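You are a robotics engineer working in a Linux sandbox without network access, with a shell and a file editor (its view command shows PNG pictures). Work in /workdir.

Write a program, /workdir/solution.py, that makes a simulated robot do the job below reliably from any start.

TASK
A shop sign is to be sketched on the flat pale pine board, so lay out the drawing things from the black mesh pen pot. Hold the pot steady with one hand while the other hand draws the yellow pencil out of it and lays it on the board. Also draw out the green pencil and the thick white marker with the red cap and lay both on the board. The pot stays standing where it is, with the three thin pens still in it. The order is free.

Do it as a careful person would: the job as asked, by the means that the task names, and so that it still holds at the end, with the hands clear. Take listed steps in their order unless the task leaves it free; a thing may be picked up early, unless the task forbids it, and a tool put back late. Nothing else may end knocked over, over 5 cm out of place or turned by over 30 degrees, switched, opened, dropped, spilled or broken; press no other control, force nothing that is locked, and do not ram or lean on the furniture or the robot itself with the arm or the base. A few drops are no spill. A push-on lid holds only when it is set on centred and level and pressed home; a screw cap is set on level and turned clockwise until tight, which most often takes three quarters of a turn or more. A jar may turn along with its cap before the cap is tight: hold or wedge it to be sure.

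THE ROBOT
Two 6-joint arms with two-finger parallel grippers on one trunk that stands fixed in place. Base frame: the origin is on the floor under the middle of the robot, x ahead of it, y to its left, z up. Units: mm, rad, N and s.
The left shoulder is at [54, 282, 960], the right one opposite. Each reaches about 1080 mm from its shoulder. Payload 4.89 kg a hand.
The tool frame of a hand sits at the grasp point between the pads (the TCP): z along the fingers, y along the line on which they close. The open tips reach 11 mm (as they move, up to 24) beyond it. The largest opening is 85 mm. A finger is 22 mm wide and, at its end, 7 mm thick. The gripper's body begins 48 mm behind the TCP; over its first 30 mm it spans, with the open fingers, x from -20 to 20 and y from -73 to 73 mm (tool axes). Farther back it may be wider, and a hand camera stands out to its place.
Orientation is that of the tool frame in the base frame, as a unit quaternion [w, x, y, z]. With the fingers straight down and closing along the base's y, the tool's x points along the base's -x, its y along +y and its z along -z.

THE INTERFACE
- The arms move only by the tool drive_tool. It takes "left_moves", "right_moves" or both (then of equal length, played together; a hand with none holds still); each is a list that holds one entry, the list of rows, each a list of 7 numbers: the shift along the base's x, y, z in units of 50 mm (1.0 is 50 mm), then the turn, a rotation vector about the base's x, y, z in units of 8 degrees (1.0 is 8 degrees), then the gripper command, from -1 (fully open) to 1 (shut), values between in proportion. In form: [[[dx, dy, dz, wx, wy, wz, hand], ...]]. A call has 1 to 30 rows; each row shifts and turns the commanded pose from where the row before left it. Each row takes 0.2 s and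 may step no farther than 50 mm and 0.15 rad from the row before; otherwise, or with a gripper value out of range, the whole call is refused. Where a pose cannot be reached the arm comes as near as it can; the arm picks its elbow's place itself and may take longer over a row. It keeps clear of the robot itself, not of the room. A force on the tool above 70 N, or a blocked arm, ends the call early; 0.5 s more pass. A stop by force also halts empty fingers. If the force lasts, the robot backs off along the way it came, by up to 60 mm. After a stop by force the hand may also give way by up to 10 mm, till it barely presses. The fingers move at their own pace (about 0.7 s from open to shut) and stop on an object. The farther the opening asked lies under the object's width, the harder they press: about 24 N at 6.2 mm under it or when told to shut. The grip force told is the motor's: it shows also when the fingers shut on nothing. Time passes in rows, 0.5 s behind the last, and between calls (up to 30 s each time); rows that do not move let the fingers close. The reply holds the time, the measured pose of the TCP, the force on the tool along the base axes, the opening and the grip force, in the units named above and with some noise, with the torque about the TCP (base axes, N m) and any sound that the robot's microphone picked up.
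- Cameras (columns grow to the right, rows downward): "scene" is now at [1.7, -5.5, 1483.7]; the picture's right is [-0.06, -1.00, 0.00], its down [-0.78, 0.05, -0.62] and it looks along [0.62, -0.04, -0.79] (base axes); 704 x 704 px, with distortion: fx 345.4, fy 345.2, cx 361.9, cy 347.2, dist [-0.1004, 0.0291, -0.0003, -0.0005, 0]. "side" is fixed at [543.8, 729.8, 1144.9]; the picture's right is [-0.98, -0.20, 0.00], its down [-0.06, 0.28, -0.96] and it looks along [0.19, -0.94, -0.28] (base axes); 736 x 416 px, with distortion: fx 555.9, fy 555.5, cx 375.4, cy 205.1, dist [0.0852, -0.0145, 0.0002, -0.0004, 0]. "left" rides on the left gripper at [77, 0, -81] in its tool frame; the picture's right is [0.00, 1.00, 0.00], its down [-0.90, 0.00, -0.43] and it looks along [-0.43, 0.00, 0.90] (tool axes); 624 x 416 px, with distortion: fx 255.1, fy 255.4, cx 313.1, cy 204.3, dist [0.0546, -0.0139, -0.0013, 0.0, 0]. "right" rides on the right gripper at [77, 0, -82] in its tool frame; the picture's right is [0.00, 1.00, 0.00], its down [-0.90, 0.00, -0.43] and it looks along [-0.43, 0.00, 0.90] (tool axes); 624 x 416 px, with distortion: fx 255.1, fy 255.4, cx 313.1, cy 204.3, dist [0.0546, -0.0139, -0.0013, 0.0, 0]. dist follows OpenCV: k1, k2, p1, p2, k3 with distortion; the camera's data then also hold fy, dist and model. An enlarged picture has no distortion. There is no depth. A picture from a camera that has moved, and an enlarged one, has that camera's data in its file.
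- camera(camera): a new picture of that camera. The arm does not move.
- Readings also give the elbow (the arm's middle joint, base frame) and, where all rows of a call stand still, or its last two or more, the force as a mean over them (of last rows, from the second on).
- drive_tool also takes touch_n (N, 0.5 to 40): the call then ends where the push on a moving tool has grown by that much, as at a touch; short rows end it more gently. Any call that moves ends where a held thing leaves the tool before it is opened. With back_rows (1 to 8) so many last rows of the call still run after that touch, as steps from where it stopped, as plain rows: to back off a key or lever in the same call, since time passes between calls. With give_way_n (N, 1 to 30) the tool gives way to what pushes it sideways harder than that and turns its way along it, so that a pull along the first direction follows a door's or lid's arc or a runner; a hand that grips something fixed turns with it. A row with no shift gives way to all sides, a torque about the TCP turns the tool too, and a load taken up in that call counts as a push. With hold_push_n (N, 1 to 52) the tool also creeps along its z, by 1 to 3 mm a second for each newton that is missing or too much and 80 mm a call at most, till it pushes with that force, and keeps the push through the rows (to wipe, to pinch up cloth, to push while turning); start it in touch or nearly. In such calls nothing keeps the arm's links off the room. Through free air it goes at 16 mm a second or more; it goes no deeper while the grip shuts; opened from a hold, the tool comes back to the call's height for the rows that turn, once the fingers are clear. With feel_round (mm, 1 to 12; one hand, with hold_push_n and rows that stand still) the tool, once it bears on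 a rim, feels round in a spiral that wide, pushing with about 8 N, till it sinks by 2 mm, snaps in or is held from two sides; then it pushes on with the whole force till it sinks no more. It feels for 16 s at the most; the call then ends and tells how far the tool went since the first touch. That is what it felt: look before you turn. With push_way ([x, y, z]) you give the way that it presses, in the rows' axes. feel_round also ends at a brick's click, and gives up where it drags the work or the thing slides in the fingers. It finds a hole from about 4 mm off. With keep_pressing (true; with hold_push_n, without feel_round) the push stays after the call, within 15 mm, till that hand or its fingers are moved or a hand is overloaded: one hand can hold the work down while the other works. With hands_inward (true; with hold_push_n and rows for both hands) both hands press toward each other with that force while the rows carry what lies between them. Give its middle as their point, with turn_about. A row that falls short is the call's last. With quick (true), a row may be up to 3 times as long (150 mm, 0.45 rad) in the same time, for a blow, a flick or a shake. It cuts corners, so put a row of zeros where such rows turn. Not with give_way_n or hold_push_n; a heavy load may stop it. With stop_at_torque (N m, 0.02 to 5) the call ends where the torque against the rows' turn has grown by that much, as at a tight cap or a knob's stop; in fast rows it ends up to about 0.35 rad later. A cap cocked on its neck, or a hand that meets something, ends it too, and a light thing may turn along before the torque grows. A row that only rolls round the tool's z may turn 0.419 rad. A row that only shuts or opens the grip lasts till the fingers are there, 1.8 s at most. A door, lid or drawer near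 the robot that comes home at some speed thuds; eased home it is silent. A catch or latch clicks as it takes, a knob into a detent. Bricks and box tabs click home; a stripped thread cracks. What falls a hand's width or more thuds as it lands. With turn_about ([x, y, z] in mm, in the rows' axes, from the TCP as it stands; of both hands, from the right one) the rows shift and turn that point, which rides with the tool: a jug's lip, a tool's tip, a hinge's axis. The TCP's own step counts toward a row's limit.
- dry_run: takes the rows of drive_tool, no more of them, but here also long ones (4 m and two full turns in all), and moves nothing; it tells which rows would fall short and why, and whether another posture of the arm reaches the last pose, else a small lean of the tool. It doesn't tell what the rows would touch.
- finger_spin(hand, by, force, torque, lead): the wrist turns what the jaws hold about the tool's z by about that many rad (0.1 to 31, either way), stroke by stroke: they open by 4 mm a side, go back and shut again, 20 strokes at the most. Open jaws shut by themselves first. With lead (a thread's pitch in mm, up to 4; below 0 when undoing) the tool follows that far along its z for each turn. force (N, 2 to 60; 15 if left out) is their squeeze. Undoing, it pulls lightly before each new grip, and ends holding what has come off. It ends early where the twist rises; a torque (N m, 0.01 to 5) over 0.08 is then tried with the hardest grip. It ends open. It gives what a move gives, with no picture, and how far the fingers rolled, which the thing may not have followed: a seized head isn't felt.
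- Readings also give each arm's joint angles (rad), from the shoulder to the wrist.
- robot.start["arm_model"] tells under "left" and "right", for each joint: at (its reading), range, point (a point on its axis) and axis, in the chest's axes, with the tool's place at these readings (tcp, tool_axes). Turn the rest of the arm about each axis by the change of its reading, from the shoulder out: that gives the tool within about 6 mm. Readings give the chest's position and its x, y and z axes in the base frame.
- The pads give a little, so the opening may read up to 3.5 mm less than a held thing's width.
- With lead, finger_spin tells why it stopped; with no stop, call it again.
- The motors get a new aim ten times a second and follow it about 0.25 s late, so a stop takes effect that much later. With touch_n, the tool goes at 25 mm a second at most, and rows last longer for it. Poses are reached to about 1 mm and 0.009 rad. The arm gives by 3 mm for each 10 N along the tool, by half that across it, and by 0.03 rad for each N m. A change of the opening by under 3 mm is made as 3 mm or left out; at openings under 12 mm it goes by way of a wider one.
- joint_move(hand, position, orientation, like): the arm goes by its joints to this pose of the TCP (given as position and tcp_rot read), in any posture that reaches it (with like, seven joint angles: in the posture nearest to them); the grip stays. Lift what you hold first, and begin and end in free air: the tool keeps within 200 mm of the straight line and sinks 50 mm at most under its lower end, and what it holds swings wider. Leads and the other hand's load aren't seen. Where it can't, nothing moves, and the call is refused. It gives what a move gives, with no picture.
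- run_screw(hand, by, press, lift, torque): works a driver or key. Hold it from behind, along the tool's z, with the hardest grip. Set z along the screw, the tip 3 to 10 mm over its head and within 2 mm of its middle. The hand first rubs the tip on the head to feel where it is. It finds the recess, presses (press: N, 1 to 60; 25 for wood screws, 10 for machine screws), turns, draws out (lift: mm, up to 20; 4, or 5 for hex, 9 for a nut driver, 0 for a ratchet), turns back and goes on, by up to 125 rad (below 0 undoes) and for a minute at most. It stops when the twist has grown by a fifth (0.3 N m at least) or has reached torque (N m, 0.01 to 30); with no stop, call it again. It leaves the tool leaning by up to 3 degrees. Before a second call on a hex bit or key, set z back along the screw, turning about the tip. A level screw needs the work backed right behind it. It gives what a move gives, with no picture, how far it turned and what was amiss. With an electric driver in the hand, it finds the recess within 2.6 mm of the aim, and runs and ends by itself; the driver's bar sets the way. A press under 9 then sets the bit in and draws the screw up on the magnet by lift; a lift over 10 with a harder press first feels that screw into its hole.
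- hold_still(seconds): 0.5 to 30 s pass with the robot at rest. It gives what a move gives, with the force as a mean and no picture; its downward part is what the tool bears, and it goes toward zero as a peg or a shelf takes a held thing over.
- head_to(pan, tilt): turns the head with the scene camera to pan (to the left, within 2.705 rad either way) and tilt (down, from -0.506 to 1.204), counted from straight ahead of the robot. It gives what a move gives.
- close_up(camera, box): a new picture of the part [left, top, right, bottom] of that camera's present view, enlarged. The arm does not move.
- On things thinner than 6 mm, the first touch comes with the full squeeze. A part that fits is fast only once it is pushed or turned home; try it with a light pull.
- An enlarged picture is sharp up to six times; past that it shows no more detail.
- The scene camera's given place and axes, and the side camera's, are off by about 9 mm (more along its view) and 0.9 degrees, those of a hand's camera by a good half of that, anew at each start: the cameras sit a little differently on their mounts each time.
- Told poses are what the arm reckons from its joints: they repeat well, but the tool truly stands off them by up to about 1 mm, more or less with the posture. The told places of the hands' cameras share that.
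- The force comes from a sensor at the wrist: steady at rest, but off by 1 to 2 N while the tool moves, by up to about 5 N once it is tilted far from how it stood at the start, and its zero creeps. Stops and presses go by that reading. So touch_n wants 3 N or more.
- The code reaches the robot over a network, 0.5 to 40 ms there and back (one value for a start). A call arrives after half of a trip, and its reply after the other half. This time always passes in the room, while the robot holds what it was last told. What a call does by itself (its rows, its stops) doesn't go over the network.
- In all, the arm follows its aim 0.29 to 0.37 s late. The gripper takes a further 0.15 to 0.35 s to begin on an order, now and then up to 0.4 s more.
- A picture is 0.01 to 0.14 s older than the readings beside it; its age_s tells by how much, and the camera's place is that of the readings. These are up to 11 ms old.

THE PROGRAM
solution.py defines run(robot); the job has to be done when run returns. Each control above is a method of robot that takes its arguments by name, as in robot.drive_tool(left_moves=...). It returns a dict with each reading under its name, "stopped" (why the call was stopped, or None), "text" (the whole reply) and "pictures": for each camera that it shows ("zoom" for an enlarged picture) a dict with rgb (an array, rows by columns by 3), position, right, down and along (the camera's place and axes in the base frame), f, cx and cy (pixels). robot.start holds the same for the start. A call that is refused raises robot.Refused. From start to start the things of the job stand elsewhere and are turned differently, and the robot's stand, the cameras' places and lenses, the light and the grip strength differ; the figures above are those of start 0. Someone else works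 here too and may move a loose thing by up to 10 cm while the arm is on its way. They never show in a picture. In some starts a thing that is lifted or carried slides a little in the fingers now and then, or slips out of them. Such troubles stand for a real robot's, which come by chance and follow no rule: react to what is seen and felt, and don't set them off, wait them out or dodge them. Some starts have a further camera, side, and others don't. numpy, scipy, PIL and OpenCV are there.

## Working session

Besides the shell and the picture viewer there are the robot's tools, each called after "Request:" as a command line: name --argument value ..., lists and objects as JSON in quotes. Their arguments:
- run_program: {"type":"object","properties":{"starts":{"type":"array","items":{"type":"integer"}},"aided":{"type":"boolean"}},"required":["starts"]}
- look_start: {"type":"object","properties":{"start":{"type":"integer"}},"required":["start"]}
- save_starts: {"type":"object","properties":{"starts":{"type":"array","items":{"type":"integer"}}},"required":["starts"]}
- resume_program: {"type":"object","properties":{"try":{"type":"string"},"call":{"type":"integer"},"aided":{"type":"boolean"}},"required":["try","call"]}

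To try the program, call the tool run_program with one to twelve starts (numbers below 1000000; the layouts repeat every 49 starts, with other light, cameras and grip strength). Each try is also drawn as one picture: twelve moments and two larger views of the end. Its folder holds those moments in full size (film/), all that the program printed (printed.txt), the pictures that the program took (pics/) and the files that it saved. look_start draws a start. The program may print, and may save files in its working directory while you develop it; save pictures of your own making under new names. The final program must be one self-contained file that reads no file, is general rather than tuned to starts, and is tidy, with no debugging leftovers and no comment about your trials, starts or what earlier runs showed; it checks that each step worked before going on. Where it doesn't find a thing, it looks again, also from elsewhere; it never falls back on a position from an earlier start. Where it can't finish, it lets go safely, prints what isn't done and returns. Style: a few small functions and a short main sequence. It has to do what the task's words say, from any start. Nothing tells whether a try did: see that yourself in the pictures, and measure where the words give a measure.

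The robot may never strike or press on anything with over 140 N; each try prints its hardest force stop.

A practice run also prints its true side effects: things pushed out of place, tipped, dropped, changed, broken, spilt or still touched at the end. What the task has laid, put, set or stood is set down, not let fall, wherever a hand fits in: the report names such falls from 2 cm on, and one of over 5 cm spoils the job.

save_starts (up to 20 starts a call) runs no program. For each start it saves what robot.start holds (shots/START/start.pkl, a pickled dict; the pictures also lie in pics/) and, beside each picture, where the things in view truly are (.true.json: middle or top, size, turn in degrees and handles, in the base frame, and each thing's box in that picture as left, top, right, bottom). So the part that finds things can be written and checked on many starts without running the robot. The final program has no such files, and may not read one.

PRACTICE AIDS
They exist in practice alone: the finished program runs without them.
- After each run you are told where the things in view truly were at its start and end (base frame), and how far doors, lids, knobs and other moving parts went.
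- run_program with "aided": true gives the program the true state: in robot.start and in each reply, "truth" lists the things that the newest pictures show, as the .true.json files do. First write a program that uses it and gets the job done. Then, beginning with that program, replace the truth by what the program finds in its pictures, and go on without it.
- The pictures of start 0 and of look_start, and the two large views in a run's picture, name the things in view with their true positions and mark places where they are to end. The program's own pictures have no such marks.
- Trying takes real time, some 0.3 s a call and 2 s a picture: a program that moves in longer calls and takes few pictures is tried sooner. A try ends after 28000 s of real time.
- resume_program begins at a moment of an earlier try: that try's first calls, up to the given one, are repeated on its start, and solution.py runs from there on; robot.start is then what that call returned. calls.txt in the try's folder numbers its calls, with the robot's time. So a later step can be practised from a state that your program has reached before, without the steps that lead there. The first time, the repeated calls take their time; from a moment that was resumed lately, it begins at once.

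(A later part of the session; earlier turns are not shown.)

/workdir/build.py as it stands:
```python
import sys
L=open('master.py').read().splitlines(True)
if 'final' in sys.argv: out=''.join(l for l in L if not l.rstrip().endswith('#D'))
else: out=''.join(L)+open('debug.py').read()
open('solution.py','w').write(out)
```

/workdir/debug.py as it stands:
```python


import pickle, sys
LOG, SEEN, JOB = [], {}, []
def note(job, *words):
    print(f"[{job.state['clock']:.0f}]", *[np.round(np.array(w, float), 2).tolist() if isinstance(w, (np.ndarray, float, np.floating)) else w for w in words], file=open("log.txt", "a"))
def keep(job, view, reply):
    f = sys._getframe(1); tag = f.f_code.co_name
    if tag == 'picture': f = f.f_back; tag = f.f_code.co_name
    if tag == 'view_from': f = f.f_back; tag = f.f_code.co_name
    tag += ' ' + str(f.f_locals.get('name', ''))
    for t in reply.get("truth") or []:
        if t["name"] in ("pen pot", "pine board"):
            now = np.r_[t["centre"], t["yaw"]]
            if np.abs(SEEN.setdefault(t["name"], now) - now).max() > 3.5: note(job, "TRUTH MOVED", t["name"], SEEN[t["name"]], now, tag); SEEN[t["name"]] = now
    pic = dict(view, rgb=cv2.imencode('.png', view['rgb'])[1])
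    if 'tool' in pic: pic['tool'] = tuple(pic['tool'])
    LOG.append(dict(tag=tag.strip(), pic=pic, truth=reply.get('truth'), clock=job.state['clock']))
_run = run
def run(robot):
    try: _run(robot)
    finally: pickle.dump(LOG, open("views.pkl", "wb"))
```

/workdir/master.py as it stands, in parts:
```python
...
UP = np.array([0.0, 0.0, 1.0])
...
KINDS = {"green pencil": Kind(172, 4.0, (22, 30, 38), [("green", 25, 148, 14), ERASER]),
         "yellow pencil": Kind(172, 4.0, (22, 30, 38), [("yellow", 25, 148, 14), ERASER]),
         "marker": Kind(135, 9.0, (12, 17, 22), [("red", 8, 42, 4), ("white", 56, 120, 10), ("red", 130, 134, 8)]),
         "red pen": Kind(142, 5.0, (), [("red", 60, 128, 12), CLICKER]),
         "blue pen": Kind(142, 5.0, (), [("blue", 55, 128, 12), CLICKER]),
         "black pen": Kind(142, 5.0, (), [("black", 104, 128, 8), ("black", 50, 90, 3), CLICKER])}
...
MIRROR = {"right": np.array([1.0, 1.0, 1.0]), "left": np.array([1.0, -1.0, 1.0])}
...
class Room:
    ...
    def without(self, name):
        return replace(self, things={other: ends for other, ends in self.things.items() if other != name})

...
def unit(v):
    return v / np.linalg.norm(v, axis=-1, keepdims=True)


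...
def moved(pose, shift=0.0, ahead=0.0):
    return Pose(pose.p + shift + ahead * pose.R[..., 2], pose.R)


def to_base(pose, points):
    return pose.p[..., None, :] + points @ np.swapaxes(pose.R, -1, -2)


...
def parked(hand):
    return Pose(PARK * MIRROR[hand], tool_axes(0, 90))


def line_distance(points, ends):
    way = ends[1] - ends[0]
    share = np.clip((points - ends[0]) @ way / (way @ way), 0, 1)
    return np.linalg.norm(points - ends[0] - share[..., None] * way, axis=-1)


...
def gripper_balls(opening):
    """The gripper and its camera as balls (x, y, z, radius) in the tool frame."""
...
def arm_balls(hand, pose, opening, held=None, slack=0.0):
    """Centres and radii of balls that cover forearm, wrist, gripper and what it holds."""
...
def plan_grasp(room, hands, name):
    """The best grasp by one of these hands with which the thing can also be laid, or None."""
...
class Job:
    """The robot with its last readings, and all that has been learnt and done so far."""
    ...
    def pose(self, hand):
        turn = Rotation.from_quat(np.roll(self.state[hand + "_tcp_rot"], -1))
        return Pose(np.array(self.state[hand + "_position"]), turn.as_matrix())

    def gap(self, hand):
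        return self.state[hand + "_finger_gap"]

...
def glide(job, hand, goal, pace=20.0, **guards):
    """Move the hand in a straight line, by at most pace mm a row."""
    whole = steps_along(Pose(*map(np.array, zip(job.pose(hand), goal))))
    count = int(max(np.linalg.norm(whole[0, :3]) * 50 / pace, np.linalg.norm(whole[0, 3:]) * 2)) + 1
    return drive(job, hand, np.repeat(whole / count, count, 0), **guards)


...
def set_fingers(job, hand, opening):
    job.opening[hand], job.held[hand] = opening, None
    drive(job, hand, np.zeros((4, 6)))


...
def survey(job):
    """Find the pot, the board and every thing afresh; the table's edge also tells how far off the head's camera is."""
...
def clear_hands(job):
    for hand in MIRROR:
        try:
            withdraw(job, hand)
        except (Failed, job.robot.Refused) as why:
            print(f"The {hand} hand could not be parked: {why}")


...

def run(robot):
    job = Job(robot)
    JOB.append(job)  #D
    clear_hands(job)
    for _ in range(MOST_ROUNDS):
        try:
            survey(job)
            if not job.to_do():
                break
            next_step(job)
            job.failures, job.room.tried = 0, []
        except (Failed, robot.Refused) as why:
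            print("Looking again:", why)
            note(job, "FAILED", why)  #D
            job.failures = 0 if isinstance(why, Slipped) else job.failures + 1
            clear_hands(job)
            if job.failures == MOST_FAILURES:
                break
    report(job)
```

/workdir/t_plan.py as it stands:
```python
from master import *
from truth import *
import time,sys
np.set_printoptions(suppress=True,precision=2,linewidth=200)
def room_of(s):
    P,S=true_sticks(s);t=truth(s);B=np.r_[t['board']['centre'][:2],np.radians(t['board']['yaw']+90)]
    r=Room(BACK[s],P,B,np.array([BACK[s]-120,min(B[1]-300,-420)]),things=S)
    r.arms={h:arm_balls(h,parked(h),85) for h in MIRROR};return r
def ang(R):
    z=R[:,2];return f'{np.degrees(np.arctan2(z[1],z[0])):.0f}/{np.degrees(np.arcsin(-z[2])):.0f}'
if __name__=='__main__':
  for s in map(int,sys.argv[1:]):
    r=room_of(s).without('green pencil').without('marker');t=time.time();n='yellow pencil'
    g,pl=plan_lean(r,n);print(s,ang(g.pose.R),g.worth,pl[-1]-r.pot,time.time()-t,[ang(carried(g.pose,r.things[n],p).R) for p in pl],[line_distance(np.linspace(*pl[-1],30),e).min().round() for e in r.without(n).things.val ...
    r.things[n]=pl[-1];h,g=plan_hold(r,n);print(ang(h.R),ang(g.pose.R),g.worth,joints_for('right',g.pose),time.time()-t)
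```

Request:
run_program --starts '[3024,3025,3026,3027,3028,3029,3030,3031,3032,3033,3034,3035]'

```text
start 3024: the program ran to its end; ended at 640 s after 305 calls; force stops 0; side effects: pot of pens pen3 was pushed out of place; picture: runs/033_start3024/film.png
truly, at the start (base frame, mm): pen pot middle [849.0, 192.0, 784.0], turned 171.0 degrees; pencil middle [829.0, 167.0, 824.0], turned 52.0 degrees; pine board middle [813.0, -107.0, 745.0], turned -18.0 degrees; pencil middle [869.0, 217.0, 824.0], turned -127.0 degrees; marker pen middle [865.0, 187.0, 806.0], turned -82.0 degrees; pen middle [821.0, 197.0, 810.0], turned -7.0 degrees; pen middle [838.0, 218.0, 810.0], turned -69.0 degrees; pen middle [859.0, 165.0, 810.0], turned 107.0 degrees; earring card middle [906.0, 420.0, 1306.0], turned -90.0 degrees; table easel middle [808.0, -520.0, 938.0], turned -138.0 degrees
truly, at the end (base frame, mm): pen pot middle [849.0, 192.0, 784.0], turned 171.0 degrees; pencil middle [872.0, -122.0, 759.0], turned -102.0 degrees; pine board middle [813.0, -107.0, 745.0], turned -18.0 degrees; pencil middle [760.0, -90.0, 759.0], turned 64.0 degrees; marker pen middle [823.0, -106.0, 763.0], turned -108.0 degrees; table easel middle [808.0, -520.0, 938.0], turned -138.0 degrees
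Looking again: the marker is not seen where it was
Looking again: the fingers did not close on the marker alone
Looking again: the fingers did not close on the marker alone
Looking again: the fingers did not close on the marker alone
Looking again: the fingers did not close on the marker alone
Not done: the marker is not laid on the board

start 3025: the program ran to its end; ended at 276 s after 126 calls; force stops 0; side effects: none; picture: runs/033_start3025/film.png
truly, at the start (base frame, mm): pen pot middle [756.0, 120.0, 784.0], turned -87.0 degrees; pencil middle [785.0, 105.0, 824.0], turned 154.0 degrees; pine board middle [760.0, -81.0, 745.0], turned 10.0 degrees; pencil middle [727.0, 134.0, 824.0], turned -25.0 degrees; marker pen middle [757.0, 136.0, 806.0], turned 19.0 degrees; pen middle [780.0, 134.0, 810.0], turned -151.0 degrees; pen middle [733.0, 103.0, 810.0], turned 33.0 degrees; pen middle [756.0, 92.0, 810.0], turned 95.0 degrees; earring card middle [906.0, 470.0, 1306.0], turned -90.0 degrees; table easel middle [808.0, -470.0, 938.0], turned -138.0 degrees
truly, at the end (base frame, mm): pen pot middle [756.0, 119.0, 784.0], turned -87.0 degrees; pencil middle [790.0, -74.0, 759.0], turned -65.0 degrees; pine board middle [760.0, -81.0, 745.0], turned 10.0 degrees; pencil middle [704.0, -90.0, 759.0], turned -80.0 degrees; marker pen middle [744.0, -83.0, 765.0], turned -71.0 degrees; table easel middle [808.0, -470.0, 938.0], turned -138.0 degrees; dust cloth middle [418.0, -759.0, 756.0], its own corners [[579.0, -820.0, 736.0], [400.0, -809.0, 736.0], [250.0, -709.0, 736.0], [471.0, -701.0, 738.0]], 20% lying open
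Done: both pencils and the marker lie on the board.

start 3026: the program ran to its end; ended at 283 s after 131 calls; force stops 0; side effects: none; picture: runs/033_start3026/film.png
truly, at the start (base frame, mm): pen pot middle [887.0, 201.0, 784.0], turned 76.0 degrees; pencil middle [864.0, 223.0, 824.0], turned -43.0 degrees; pine board middle [794.0, -78.0, 745.0], turned 173.0 degrees; pencil middle [910.0, 179.0, 824.0], turned 138.0 degrees; marker pen middle [881.0, 185.0, 806.0], turned -177.0 degrees; pen middle [860.0, 194.0, 810.0], turned 12.0 degrees; pen middle [895.0, 228.0, 810.0], turned -102.0 degrees; pen middle [914.0, 210.0, 810.0], turned -164.0 degrees; earring card middle [906.0, 470.0, 1306.0], turned -90.0 degrees; table easel middle [808.0, -470.0, 938.0], turned -138.0 degrees; earring card middle [906.0, 590.0, 1306.0], turned -90.0 degrees
truly, at the end (base frame, mm): pen pot middle [888.0, 199.0, 784.0], turned 75.0 degrees; pencil middle [837.0, -78.0, 759.0], turned -81.0 degrees; pine board middle [794.0, -78.0, 745.0], turned 173.0 degrees; pencil middle [740.0, -68.0, 759.0], turned -97.0 degrees; marker pen middle [783.0, -73.0, 763.0], turned -96.0 degrees; table easel middle [808.0, -470.0, 938.0], turned -138.0 degrees; dust cloth middle [418.0, -759.0, 756.0], its own corners [[579.0, -820.0, 736.0], [400.0, -809.0, 736.0], [250.0, -709.0, 736.0], [471.0, -701.0, 738.0]], 20% lying open
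Done: both pencils and the marker lie on the board.

start 3027: the program ran to its end; ended at 398 s after 175 calls; force stops 0; side effects: none; picture: runs/033_start3027/film.png
truly, at the start (base frame, mm): pen pot middle [814.0, 238.0, 784.0], turned 170.0 degrees; pencil middle [794.0, 213.0, 824.0], turned 51.0 degrees; pine board middle [719.0, -166.0, 745.0], turned -113.0 degrees; pencil middle [834.0, 262.0, 824.0], turned -128.0 degrees; marker pen middle [830.0, 233.0, 806.0], turned -84.0 degrees; pen middle [787.0, 244.0, 810.0], turned -8.0 degrees; pen middle [803.0, 264.0, 810.0], turned -70.0 degrees; pen middle [823.0, 211.0, 810.0], turned 106.0 degrees
truly, at the end (base frame, mm): pen pot middle [812.0, 236.0, 784.0], turned 168.0 degrees; pencil middle [726.0, -106.0, 759.0], turned 157.0 degrees; pine board middle [719.0, -166.0, 745.0], turned -113.0 degrees; pencil middle [695.0, -218.0, 759.0], turned -22.0 degrees; marker pen middle [716.0, -167.0, 764.0], turned -16.0 degrees; table easel middle [808.0, -570.0, 938.0], turned -138.0 degrees
Looking again: the thing slipped out of the right hand
Done: both pencils and the marker lie on the board.

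start 3028: the program ran to its end; ended at 287 s after 126 calls; force stops 0; side effects: none; picture: runs/033_start3028/film.png
truly, at the start (base frame, mm): pen pot middle [672.0, 202.0, 784.0], turned -32.0 degrees; pencil middle [700.0, 217.0, 824.0], turned -151.0 degrees; pine board middle [726.0, -114.0, 745.0], turned -146.0 degrees; pencil middle [644.0, 186.0, 824.0], turned 30.0 degrees; marker pen middle [659.0, 212.0, 806.0], turned 75.0 degrees; pen middle [674.0, 230.0, 810.0], turned -96.0 degrees; earring card middle [906.0, 490.0, 1306.0], turned -90.0 degrees; earring card middle [906.0, 370.0, 1306.0], turned -90.0 degrees; pen middle [695.0, 186.0, 810.0], turned 150.0 degrees; pen middle [672.0, 173.0, 810.0], turned 88.0 degrees; earring card middle [906.0, 730.0, 1306.0], turned -90.0 degrees
truly, at the end (base frame, mm): pen pot middle [672.0, 202.0, 784.0], turned -32.0 degrees; pencil middle [680.0, -140.0, 759.0], turned -43.0 degrees; pine board middle [726.0, -114.0, 745.0], turned -146.0 degrees; pencil middle [773.0, -82.0, 759.0], turned -57.0 degrees; marker pen middle [735.0, -106.0, 764.0], turned -57.0 degrees; table easel middle [808.0, -570.0, 938.0], turned -138.0 degrees; pen middle [674.0, 230.0, 810.0], turned -96.0 degrees; pen middle [672.0, 173.0, 809.0], turned 88.0 degrees; pen middle [696.0, 187.0, 810.0], turned 158.0 degrees
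Done: both pencils and the marker lie on the board.

start 3029: the program ran to its end; ended at 286 s after 127 calls; force stops 0; side effects: none; picture: runs/033_start3029/film.png
truly, at the start (base frame, mm): pen pot middle [649.0, 176.0, 784.0], turned 126.0 degrees; pencil middle [617.0, 172.0, 824.0], turned 7.0 degrees; pine board middle [751.0, -119.0, 745.0], turned -50.0 degrees; pencil middle [681.0, 180.0, 824.0], turned -172.0 degrees; marker pen middle [657.0, 161.0, 806.0], turned -128.0 degrees; pen middle [633.0, 199.0, 810.0], turned -52.0 degrees; pen middle [660.0, 202.0, 810.0], turned -114.0 degrees; pen middle [637.0, 150.0, 810.0], turned 62.0 degrees; earring card middle [906.0, 420.0, 1306.0], turned -90.0 degrees; earring card middle [906.0, 540.0, 1306.0], turned -90.0 degrees
truly, at the end (base frame, mm): pen pot middle [651.0, 176.0, 784.0], turned 126.0 degrees; pencil middle [768.0, -145.0, 759.0], turned 39.0 degrees; pine board middle [751.0, -119.0, 745.0], turned -50.0 degrees; pencil middle [715.0, -80.0, 759.0], turned 40.0 degrees; marker pen middle [741.0, -111.0, 763.0], turned 39.0 degrees; table easel middle [808.0, -520.0, 938.0], turned -138.0 degrees; pen middle [634.0, 199.0, 810.0], turned -46.0 degrees; pen middle [661.0, 202.0, 809.0], turned -115.0 degrees; pen middle [638.0, 150.0, 810.0], turned 62.0 degrees
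Done: both pencils and the marker lie on the board.

start 3030: the program ran to its end; ended at 285 s after 128 calls; force stops 0; side effects: none; picture: runs/033_start3030/film.png
truly, at the start (base frame, mm): pen pot middle [792.0, 117.0, 784.0], turned -162.0 degrees; pencil middle [786.0, 85.0, 824.0], turned 79.0 degrees; pine board middle [780.0, -110.0, 745.0], turned -176.0 degrees; pencil middle [798.0, 148.0, 824.0], turned -100.0 degrees; marker pen middle [809.0, 120.0, 806.0], turned -56.0 degrees; pen middle [770.0, 135.0, 810.0], turned -42.0 degrees; pen middle [765.0, 109.0, 810.0], turned 20.0 degrees; pen middle [812.0, 97.0, 810.0], turned 134.0 degrees; earring card middle [906.0, 470.0, 1306.0], turned -90.0 degrees; table easel middle [808.0, -470.0, 938.0], turned -138.0 degrees
truly, at the end (base frame, mm): pen pot middle [792.0, 117.0, 784.0], turned -162.0 degrees; pencil middle [822.0, -107.0, 759.0], turned -86.0 degrees; pine board middle [780.0, -110.0, 745.0], turned -176.0 degrees; pencil middle [722.0, -115.0, 759.0], turned -86.0 degrees; marker pen middle [780.0, -115.0, 765.0], turned -86.0 degrees; table easel middle [808.0, -470.0, 938.0], turned -138.0 degrees; dust cloth middle [418.0, -759.0, 756.0], its own corners [[579.0, -820.0, 736.0], [400.0, -809.0, 736.0], [250.0, -709.0, 736.0], [471.0, -701.0, 738.0]], 20% lying open
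Done: both pencils and the marker lie on the board.

start 3031: the program ran to its end; ended at 439 s after 202 calls; force stops 0; side effects: none; picture: runs/033_start3031/film.png
truly, at the start (base frame, mm): pen pot middle [864.0, 360.0, 784.0], turned 1.0 degrees; pencil middle [879.0, 388.0, 824.0], turned -118.0 degrees; pine board middle [798.0, -91.0, 745.0], turned -26.0 degrees; pencil middle [849.0, 332.0, 824.0], turned 63.0 degrees; marker pen middle [847.0, 362.0, 806.0], turned 107.0 degrees; earring card middle [906.0, 470.0, 1306.0], turned -90.0 degrees; earring card middle [906.0, 590.0, 1306.0], turned -90.0 degrees; pen middle [850.0, 385.0, 810.0], turned -63.0 degrees
truly, at the end (base frame, mm): pen pot middle [862.0, 358.0, 784.0], turned -1.0 degrees; pencil middle [775.0, -82.0, 759.0], turned 64.0 degrees; pine board middle [798.0, -91.0, 745.0], turned -26.0 degrees; pencil middle [750.0, -67.0, 759.0], turned -116.0 degrees; marker pen middle [807.0, -99.0, 764.0], turned 55.0 degrees; table easel middle [808.0, -470.0, 938.0], turned -138.0 degrees; dust cloth middle [418.0, -759.0, 756.0], its own corners [[579.0, -820.0, 736.0], [400.0, -809.0, 736.0], [251.0, -709.0, 736.0], [471.0, -700.0, 738.0]], 20% lying open
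Looking again: the thing slipped out of the right hand
Done: both pencils and the marker lie on the board.

start 3032: the program ran to its end; ended at 279 s after 128 calls; force stops 0; side effects: none; picture: runs/033_start3032/film.png
truly, at the start (base frame, mm): pen pot middle [930.0, 172.0, 784.0], turned 175.0 degrees; pencil middle [912.0, 145.0, 824.0], turned 56.0 degrees; pine board middle [796.0, -94.0, 745.0], turned -6.0 degrees; pencil middle [948.0, 198.0, 824.0], turned -123.0 degrees; marker pen middle [946.0, 168.0, 806.0], turned -78.0 degrees; pen middle [902.0, 175.0, 810.0], turned -3.0 degrees; pen middle [917.0, 197.0, 810.0], turned -65.0 degrees
truly, at the end (base frame, mm): pen pot middle [930.0, 171.0, 784.0], turned 176.0 degrees; pencil middle [853.0, -99.0, 759.0], turned -88.0 degrees; pine board middle [796.0, -94.0, 745.0], turned -6.0 degrees; pencil middle [742.0, -89.0, 759.0], turned -96.0 degrees; marker pen middle [796.0, -93.0, 763.0], turned -96.0 degrees; table easel middle [858.0, -520.0, 938.0], turned -138.0 degrees
Done: both pencils and the marker lie on the board.

start 3033: the program ran to its end; ended at 301 s after 131 calls; force stops 0; side effects: none; picture: runs/033_start3033/film.png
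truly, at the start (base frame, mm): pen pot middle [706.0, 147.0, 784.0], turned -159.0 degrees; pencil middle [701.0, 115.0, 824.0], turned 82.0 degrees; pine board middle [760.0, -114.0, 745.0], turned -48.0 degrees; pencil middle [711.0, 178.0, 824.0], turned -97.0 degrees; marker pen middle [722.0, 151.0, 806.0], turned -52.0 degrees; earring card middle [906.0, 420.0, 1306.0], turned -90.0 degrees; earring card middle [906.0, 540.0, 1306.0], turned -90.0 degrees; pen middle [683.0, 164.0, 810.0], turned -39.0 degrees; pen middle [680.0, 137.0, 810.0], turned 23.0 degrees; pen middle [727.0, 128.0, 810.0], turned 137.0 degrees; table easel middle [808.0, -520.0, 938.0], turned -138.0 degrees; earring card middle [906.0, 420.0, 1446.0], turned -90.0 degrees
truly, at the end (base frame, mm): pen pot middle [706.0, 147.0, 784.0], turned -159.0 degrees; pencil middle [776.0, -138.0, 759.0], turned 41.0 degrees; pine board middle [760.0, -114.0, 745.0], turned -48.0 degrees; pencil middle [719.0, -75.0, 759.0], turned 42.0 degrees; marker pen middle [747.0, -107.0, 765.0], turned 42.0 degrees; table easel middle [808.0, -520.0, 938.0], turned -138.0 degrees; pen middle [683.0, 164.0, 809.0], turned -39.0 degrees
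Done: both pencils and the marker lie on the board.

start 3034: the program ran to its end; ended at 285 s after 129 calls; force stops 0; side effects: none; picture: runs/033_start3034/film.png
truly, at the start (base frame, mm): pen pot middle [870.0, 315.0, 784.0], turned -179.0 degrees; pencil middle [855.0, 286.0, 824.0], turned 62.0 degrees; pine board middle [732.0, -80.0, 745.0], turned 79.0 degrees; pencil middle [885.0, 343.0, 824.0], turned -117.0 degrees; marker pen middle [887.0, 313.0, 806.0], turned -72.0 degrees; earring card middle [906.0, 540.0, 1306.0], turned -90.0 degrees; earring card middle [906.0, 420.0, 1306.0], turned -90.0 degrees; pen middle [854.0, 339.0, 810.0], turned -59.0 degrees; pen middle [842.0, 315.0, 810.0], turned 3.0 degrees; pen middle [884.0, 290.0, 810.0], turned 117.0 degrees
truly, at the end (base frame, mm): pen pot middle [871.0, 317.0, 784.0], turned -178.0 degrees; pencil middle [716.0, -137.0, 759.0], turned -11.0 degrees; pine board middle [732.0, -80.0, 745.0], turned 79.0 degrees; pencil middle [737.0, -27.0, 759.0], turned -10.0 degrees; marker pen middle [727.0, -84.0, 764.0], turned -11.0 degrees; table easel middle [808.0, -520.0, 938.0], turned -138.0 degrees
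Done: both pencils and the marker lie on the board.

start 3035: the program ran to its end; ended at 294 s after 128 calls; force stops 0; side effects: none; picture: runs/033_start3035/film.png
truly, at the start (base frame, mm): pen pot middle [717.0, 161.0, 784.0], turned -41.0 degrees; pencil middle [747.0, 171.0, 824.0], turned -160.0 degrees; pine board middle [695.0, -82.0, 745.0], turned -15.0 degrees; pencil middle [687.0, 150.0, 824.0], turned 21.0 degrees; marker pen middle [706.0, 173.0, 806.0], turned 66.0 degrees; pen middle [723.0, 188.0, 810.0], turned -105.0 degrees; pen middle [713.0, 132.0, 810.0], turned 79.0 degrees; pen middle [738.0, 142.0, 810.0], turned 141.0 degrees; table easel middle [808.0, -470.0, 938.0], turned -138.0 degrees; earring card middle [906.0, 470.0, 1306.0], turned -90.0 degrees
truly, at the end (base frame, mm): pen pot middle [718.0, 161.0, 784.0], turned -40.0 degrees; pencil middle [637.0, -71.0, 759.0], turned 76.0 degrees; pine board middle [695.0, -82.0, 745.0], turned -15.0 degrees; pencil middle [749.0, -94.0, 759.0], turned -104.0 degrees; marker pen middle [698.0, -86.0, 764.0], turned 76.0 degrees; table easel middle [808.0, -470.0, 938.0], turned -138.0 degrees; dust cloth middle [418.0, -759.0, 756.0], its own corners [[579.0, -820.0, 736.0], [400.0, -809.0, 736.0], [250.0, -709.0, 736.0], [471.0, -701.0, 738.0]], 20% lying open
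Done: both pencils and the marker lie on the board.
```

```bash
cd /workdir; cat > t_sheet.py <<'EOF'
import cv2,numpy as np,sys,os
run=sys.argv[1];P=sorted(p for p in os.listdir(f'runs/{run}/pics') if p.endswith('png') and 'scene' not in p and not p.startswith('000'))
if len(sys.argv)>2: P=[p for p in P if str(int(p[:3])) in sys.argv[2].split(',')]
w=int(sys.argv[3]) if len(sys.argv)>3 else 186;c=1860//w if w<300 else 3
T=[cv2.putText(cv2.resize(cv2.imread(f'runs/{run}/pics/{p}'),(w,w*2//3),interpolation=cv2.INTER_AREA),p[:5],(2,14),0,0.5,(255,255,0),2) for p in P]
T+=[T[0]*0]*(-len(T)%c)
cv2.imwrite('pics/m.png',np.vstack([np.hstack(T[i:i+c]) for i in range(0,len(T),c)]))
EOF
python3 t_sheet.py 033_start3024
```

```text
(no output)
```

View /workdir/pics/m.png

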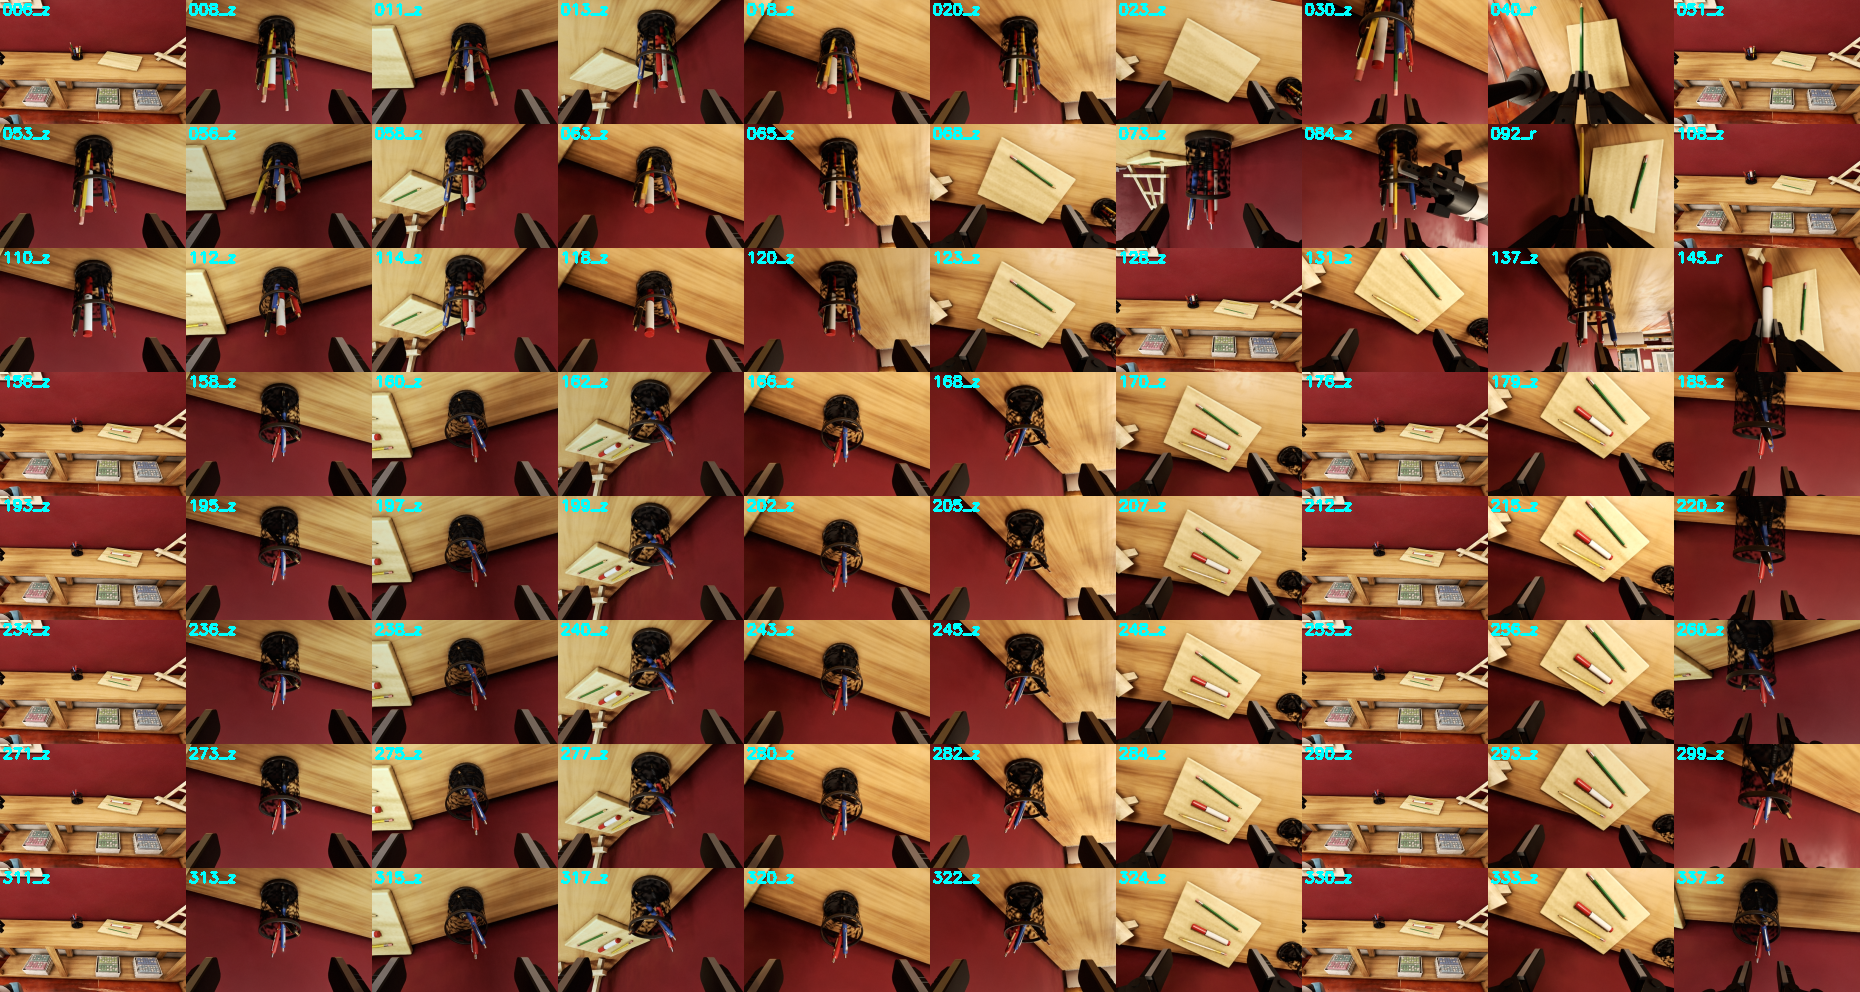

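```bash
cd /workdir; python3 t_sheet.py 033_start3024 112,118,137,160,166,162 520; cat > t_mk.py <<'EOF'
from t_plan import *
from multiprocessing import Pool
def gaps(r,g,n):
    out={}
    for o in r.without(n).things:
        foot,top=r.things[o];v=[]
        for p,w in [(moved(g.pose,ahead=-b),g.opening) for b in (0,10,20,32,45)]+[(g.pose,2*KINDS[n].radius)]+[(moved(g.pose,g.lift*k),2*KINDS[n].radius) for k in (0.05,0.1,0.2)]:
            B=gripper_balls(w);v.append((line_distance(to_base(p,B[:,:3]),[foot,top-3*unit(top-foot)])-B[:,3]).min()-KINDS[o].radius)
        out[o[:5]]=(round(min(v[:5]),1),round(v[5],1),round(min(v[6:]),1))
    return {k:tuple(map(float,v)) for k,v in out.items() if min(v)<7}
def one(s):
    r=room_of(s).without('green pencil').without('yellow pencil');n='marker'
    g=plan_grasp(r,MIRROR,n)
    if not g: return f'{s} none'
    m=r.things[n][1]-r.pot
    return f"{s} m@{np.degrees(np.arctan2(m[1],m[0])):.0f} {g.hand[0]} {ang(g.pose.R)} w{g.worth:.1f} {gaps(r,g,n)}"
if __name__=='__main__':
    for l in Pool(2).map(one,list(map(int,sys.argv[1:])) or range(49)): print(l)
EOF
time python3 t_mk.py; cat runs/033_start3024/pics/137_zoom.json
```

```text
0 m@86 l -25/26 w10.8 {}
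1 m@141 r 30/26 w10.8 {}
2 m@-164 r 85/26 w10.8 {}
3 m@72 l -40/30 w10.8 {}
4 m@-71 l 25/62 w9.2 {'black': (12.1, 6.5, 11.1)}
5 m@-55 r 45/62 w9.3 {'black': (12.2, 6.6, 11.2)}
6 m@-89 r 10/62 w9.4 {}
7 m@-25 l 70/62 w8.7 {'black': (11.7, 6.1, 10.8)}
8 m@-148 r 100/30 w10.8 {}
9 m@2 l -110/30 w10.8 {}
10 m@-111 l -15/62 w9.2 {'black': (12.1, 6.5, 11.1)}
11 m@-3 l -110/14 w10.4 {}
12 m@-150 l -50/62 w9.3 {'black': (12.2, 6.6, 11.2)}
13 m@129 r 15/34 w10.8 {'black': (8.1, 6.8, 7.4)}
14 m@49 l -60/14 w10.8 {}
15 m@-98 l 0/62 w9.5 {}
16 m@-98 r 0/62 w9.5 {}
17 m@-25 l -95/62 w9.3 {'red p': (6.7, 8.5, 14.5)}
18 m@70 l -40/18 w10.8 {}
19 m@-13 l 85/62 w9.5 {}
20 m@132 r 20/30 w10.8 {}
21 m@-164 r 85/26 w10.8 {}
22 m@71 l -40/26 w10.8 {}
23 m@-119 l -20/62 w9.4 {}
24 m@-83 r 15/62 w9.5 {}
25 m@-77 l 20/62 w9.4 {'black': (12.5, 6.9, 11.4)}
26 m@146 r 35/26 w10.8 {}
27 m@-17 l -85/62 w9.4 {}
28 m@-2 l -70/62 w9.4 {}
29 m@-50 r 50/62 w9.3 {'black': (12.2, 6.6, 11.2)}
30 m@-32 l -100/62 w9.4 {}
31 m@-176 r 70/34 w10.8 {'black': (8.1, 6.8, 7.4)}
32 m@37 l -75/30 w10.8 {}
33 m@-136 l 110/34 w10.8 {'black': (8.1, 6.8, 7.4)}
34 m@-20 l -90/62 w9.3 {'red p': (6.7, 8.5, 14.5)}
35 m@-16 l -60/62 w6.8 {'blue ': (5.6, 6.9, 13.3), 'black': (4.1, 4.8, 5.7)}
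36 m@86 l -25/26 w10.8 {}
37 m@-111 l -15/58 w9.0 {'black': (11.0, 5.1, 9.7)}
38 m@-17 l 80/62 w9.4 {'black': (12.5, 6.9, 11.4)}
39 m@141 r 30/26 w10.8 {}
40 m@-61 r 35/62 w9.2 {'black': (12.1, 6.5, 11.1)}
41 m@11 l -100/18 w10.7 {}
42 m@174 l 55/38 w10.6 {'black': (6.0, 5.2, 5.9)}
43 m@-12 l -40/46 w2.8 {'red p': (8.8, 6.4, 9.5), 'blue ': (0.9, 2.0, 7.0), 'black': (-0.1, 4.1, 5.0)}
44 m@14 l -95/14 w10.8 {}
45 m@-6 l -40/50 w4.3 {'blue ': (2.4, 1.6, 7.6), 'black': (1.2, 4.1, 4.9)}
46 m@132 r 20/30 w10.8 {}
47 m@-51 r 45/62 w9.2 {'black': (12.1, 6.5, 11.1)}
48 m@-43 r 55/34 w8.9 {'black': (9.2, 3.7, 3.9)}
{"position": [818.9, 21.5, 886.7], "right": [-0.9624, 0.2713, 0.0146], "down": [0.0731, 0.2068, 0.9756], "along": [0.2615, 0.94, -0.2189], "f": 346.5, "cx": 313.3, "cy": 268.8, "age_s": 0.026}
real	0m20.546s
user	0m33.603s
sys	0m3.749s
```

View /workdir/pics/m.png

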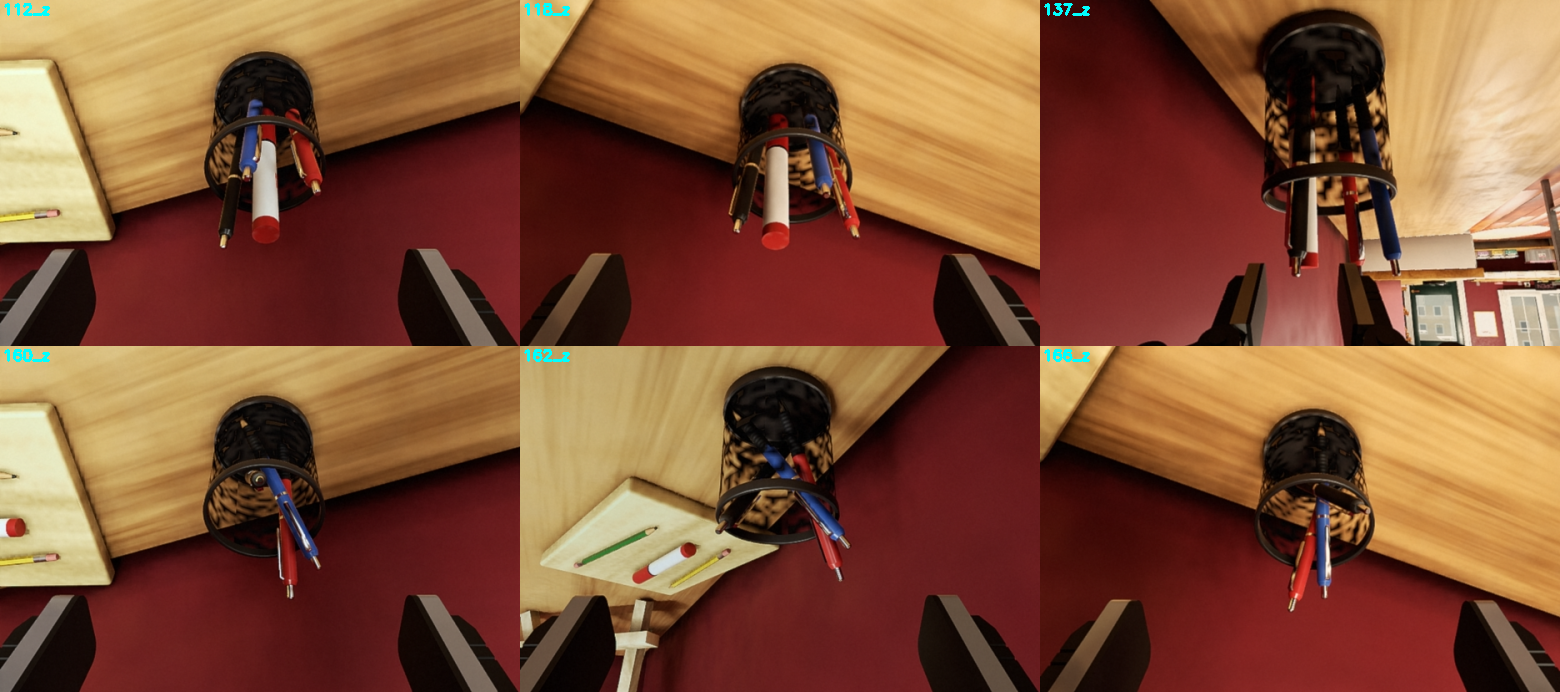

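```bash
cd /workdir; awk '$1>=92 && $1<=122' runs/033_start3024/calls.txt | awk '{print $1,$2,$4}' | tr '\n' ';'; python3 - <<'EOF'
s=open('master.py').read()
s=''.join(l for l in s.splitlines(True) if not l.rstrip().endswith('#D'))
s=s[:s.index('def run(robot):')]+'''
def run(robot):
    job=Job(robot);hand="right";job.opening[hand]=31.0;k=[0]
    def snap(tag):
        v=robot.close_up(camera=hand,box=[178,30,448,260])["pictures"]["zoom"]["rgb"]
        cv2.imwrite(f"s{k[0]:02d}.png",cv2.putText(cv2.resize(v[...,::-1],(370,315)),tag,(2,14),0,0.5,(255,255,0),2));k[0]+=1
        print(tag,job.state[hand+"_position"],job.gap(hand),job.state[hand+"_contact_force"])
    print(job.pose(hand))
    snap("start");set_fingers(job,hand,0.0);snap("shut")
    for i in range(8):
        glide(job,hand,moved(job.pose(hand),(10 if i<3 else 25)*UP),10.0);snap(f"up{i}")
'''
open('solution.py','w').write(s)
EOF
```

```text
92 206.9 drive_tool;93 212.4 drive_tool;94 212.4 close_up;95 215.0 drive_tool;96 215.0 close_up;97 218.1 drive_tool;98 218.1 close_up;99 222.0 drive_tool;100 223.3 drive_tool;101 228.5 head_to;102 228.5 camera;103 228.6 close_up;104 232.4 drive_tool;105 234.1 drive_tool;106 234.1 close_up;107 235.8 drive_tool;108 239.1 drive_tool;109 244.9 drive_tool;110 246.6 drive_tool;111 246.6 close_up;112 247.7 drive_tool;113 250.6 drive_tool;114 252.7 drive_tool;115 257.0 drive_tool;116 258.9 drive_tool;117 262.6 drive_tool;118 262.6 camera;119 264.9 drive_tool;120 267.2 drive_tool;121 269.1 drive_tool;122 271.5 drive_tool;
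```

Request:
resume_program --try "033_start3024" --call 113

```text
start 3024: the program ran to its end; ended at 264 s after 19 calls; force stops 0; side effects: pot of pens marker4 is still touched; picture: runs/034_start3024/film.png
truly, at the start (base frame, mm): pen pot middle [849.0, 192.0, 784.0], turned 171.0 degrees; pencil middle [829.0, 167.0, 824.0], turned 52.0 degrees; pine board middle [813.0, -107.0, 745.0], turned -18.0 degrees; pencil middle [869.0, 217.0, 824.0], turned -127.0 degrees; marker pen middle [865.0, 187.0, 806.0], turned -82.0 degrees; pen middle [821.0, 197.0, 810.0], turned -7.0 degrees; pen middle [838.0, 218.0, 810.0], turned -69.0 degrees; pen middle [859.0, 165.0, 810.0], turned 107.0 degrees; earring card middle [906.0, 420.0, 1306.0], turned -90.0 degrees; table easel middle [808.0, -520.0, 938.0], turned -138.0 degrees
truly, at the end (base frame, mm): pen pot middle [849.0, 192.0, 784.0], turned 171.0 degrees; pencil middle [872.0, -122.0, 759.0], turned -102.0 degrees; pine board middle [813.0, -107.0, 745.0], turned -18.0 degrees; pencil middle [760.0, -90.0, 759.0], turned 64.0 degrees; marker pen middle [865.0, 187.0, 961.0], turned -178.0 degrees; pen middle [858.0, 165.0, 810.0], turned 103.0 degrees; pen middle [821.0, 195.0, 810.0], turned 3.0 degrees; pen middle [838.0, 218.0, 809.0], turned -69.0 degrees; earring card middle [906.0, 420.0, 1306.0], turned -90.0 degrees
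Pose(p=array([861.2, 175.3, 860.1]), R=array([[-0.18030507, -0.96311378,  0.19975468],
       [-0.59357122,  0.26847663,  0.75867879],
       [-0.78432346,  0.018225  , -0.62008432]]))
start [861.2, 175.3, 860.1] 31.2 [-0.7, -1.0, 0.5]
shut [861.2, 175.2, 860.3] 16.7 [-0.9, -1.4, 1.3]
up0 [861.1, 175.2, 870.8] 16.7 [0.2, -1.1, -0.1]
up1 [861.2, 175.1, 880.5] 16.7 [-0.4, -1.2, -0.4]
up2 [861.1, 175.4, 890.3] 16.7 [-0.6, -1.3, 0.1]
up3 [861.2, 175.4, 915.4] 16.7 [-0.4, -0.4, -0.2]
up4 [861.3, 175.4, 940.7] 16.7 [-0.1, -1.0, -0.1]
up5 [861.3, 175.5, 965.4] 16.7 [-0.5, -0.9, -0.3]
up6 [861.2, 175.5, 990.0] 16.7 [-0.7, -1.1, -0.1]
up7 [861.3, 175.0, 1015.1] 16.7 [-0.6, -1.2, 0.5]
```

```bash
cd /workdir; python3 - <<'EOF'
s=open('master.py').read()
s=''.join(l for l in s.splitlines(True) if not l.rstrip().endswith('#D'))
s=s[:s.index('def run(robot):')]+'''
def run(robot):
    job=Job(robot);print(job.pose("right").p,job.pose("right").R[:,2].round(2),job.gap("right"),job.state["right_contact_force"])
    robot.camera(camera="right");robot.camera(camera="scene")
'''
open('solution.py','w').write(s)
EOF
```

```text
(no output)
```

Request:
resume_program --try "033_start3024" --call 115

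```text
start 3024: the program ran to its end; ended at 257 s after 2 calls; force stops 0; side effects: pot of pens pen3 was pushed out of place; pot of pens marker4 is still touched; picture: runs/035_start3024/film.png
truly, at the start (base frame, mm): pen pot middle [849.0, 192.0, 784.0], turned 171.0 degrees; pencil middle [829.0, 167.0, 824.0], turned 52.0 degrees; pine board middle [813.0, -107.0, 745.0], turned -18.0 degrees; pencil middle [869.0, 217.0, 824.0], turned -127.0 degrees; marker pen middle [865.0, 187.0, 806.0], turned -82.0 degrees; pen middle [821.0, 197.0, 810.0], turned -7.0 degrees; pen middle [838.0, 218.0, 810.0], turned -69.0 degrees; pen middle [859.0, 165.0, 810.0], turned 107.0 degrees; earring card middle [906.0, 420.0, 1306.0], turned -90.0 degrees; table easel middle [808.0, -520.0, 938.0], turned -138.0 degrees
truly, at the end (base frame, mm): pen pot middle [849.0, 192.0, 784.0], turned 171.0 degrees; pencil middle [872.0, -122.0, 759.0], turned -102.0 degrees; pine board middle [813.0, -107.0, 745.0], turned -18.0 degrees; pencil middle [760.0, -90.0, 759.0], turned 64.0 degrees; marker pen middle [865.0, 187.0, 970.0], turned -166.0 degrees; pen middle [866.0, 201.0, 805.0], turned 164.0 degrees; pen middle [842.0, 186.0, 798.0], turned -27.0 degrees; pen middle [850.0, 200.0, 798.0], turned -154.0 degrees; earring card middle [906.0, 420.0, 1306.0], turned -90.0 degrees
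[ 861.1  175.5 1023.9] [ 0.2   0.76 -0.62] 16.7 [-0.6, -1.0, 0.1]
```

Request:
resume_program --try "033_start3024" --call 116

```text
start 3024: the program ran to its end; ended at 259 s after 2 calls; force stops 0; side effects: pot of pens pen3 was pushed out of place; pot of pens marker4 is still touched; picture: runs/036_start3024/film.png
truly, at the start (base frame, mm): pen pot middle [849.0, 192.0, 784.0], turned 171.0 degrees; pencil middle [829.0, 167.0, 824.0], turned 52.0 degrees; pine board middle [813.0, -107.0, 745.0], turned -18.0 degrees; pencil middle [869.0, 217.0, 824.0], turned -127.0 degrees; marker pen middle [865.0, 187.0, 806.0], turned -82.0 degrees; pen middle [821.0, 197.0, 810.0], turned -7.0 degrees; pen middle [838.0, 218.0, 810.0], turned -69.0 degrees; pen middle [859.0, 165.0, 810.0], turned 107.0 degrees; earring card middle [906.0, 420.0, 1306.0], turned -90.0 degrees; table easel middle [808.0, -520.0, 938.0], turned -138.0 degrees
truly, at the end (base frame, mm): pen pot middle [849.0, 192.0, 784.0], turned 171.0 degrees; pencil middle [872.0, -122.0, 759.0], turned -102.0 degrees; pine board middle [813.0, -107.0, 745.0], turned -18.0 degrees; pencil middle [760.0, -90.0, 759.0], turned 64.0 degrees; marker pen middle [744.0, 187.0, 1040.0], turned -166.0 degrees; pen middle [842.0, 186.0, 798.0], turned -27.0 degrees; pen middle [866.0, 201.0, 805.0], turned 164.0 degrees; pen middle [850.0, 200.0, 798.0], turned -154.0 degrees; earring card middle [906.0, 420.0, 1306.0], turned -90.0 degrees; earring card middle [906.0, 540.0, 1306.0], turned -90.0 degrees
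[ 741.   174.8 1093.5] [ 0.2   0.76 -0.62] 16.7 [-0.3, -1.2, 0.0]
```

```bash
cd /workdir; grep head_to runs/033_start3024/calls.txt | head -4; python3 - <<'EOF'
s=open('master.py').read()
s=s[:s.index('def run(robot):')]+'''
def run(robot):
    job=Job(robot);JOB.append(job);clear_hands(job)
    job.room.arms={h:arm_balls(h,parked(h),85) for h in MIRROR}
    survey(job);survey(job)
    pickle.dump(vars(job.room),open("room.pkl","wb"))
'''+open('debug.py').read()
open('solution.py','w').write(s)
EOF
```

```text
3 6.3 s head_to
37 83.8 s head_to
83 194.2 s head_to
101 228.5 s head_to
```

Request:
resume_program --try "033_start3024" --call 82

```text
start 3024: the program ran to its end; ended at 287 s after 53 calls; force stops 0; side effects: none; picture: runs/037_start3024/film.png
truly, at the start (base frame, mm): pen pot middle [849.0, 192.0, 784.0], turned 171.0 degrees; pencil middle [829.0, 167.0, 824.0], turned 52.0 degrees; pine board middle [813.0, -107.0, 745.0], turned -18.0 degrees; pencil middle [869.0, 217.0, 824.0], turned -127.0 degrees; marker pen middle [865.0, 187.0, 806.0], turned -82.0 degrees; pen middle [821.0, 197.0, 810.0], turned -7.0 degrees; pen middle [838.0, 218.0, 810.0], turned -69.0 degrees; pen middle [859.0, 165.0, 810.0], turned 107.0 degrees; earring card middle [906.0, 420.0, 1306.0], turned -90.0 degrees; table easel middle [808.0, -520.0, 938.0], turned -138.0 degrees
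truly, at the end (base frame, mm): pen pot middle [849.0, 192.0, 784.0], turned 171.0 degrees; pencil middle [872.0, -122.0, 759.0], turned -102.0 degrees; pine board middle [813.0, -107.0, 745.0], turned -18.0 degrees; pencil middle [760.0, -90.0, 759.0], turned 64.0 degrees; marker pen middle [865.0, 187.0, 806.0], turned -82.0 degrees; table easel middle [808.0, -520.0, 938.0], turned -138.0 degrees
```

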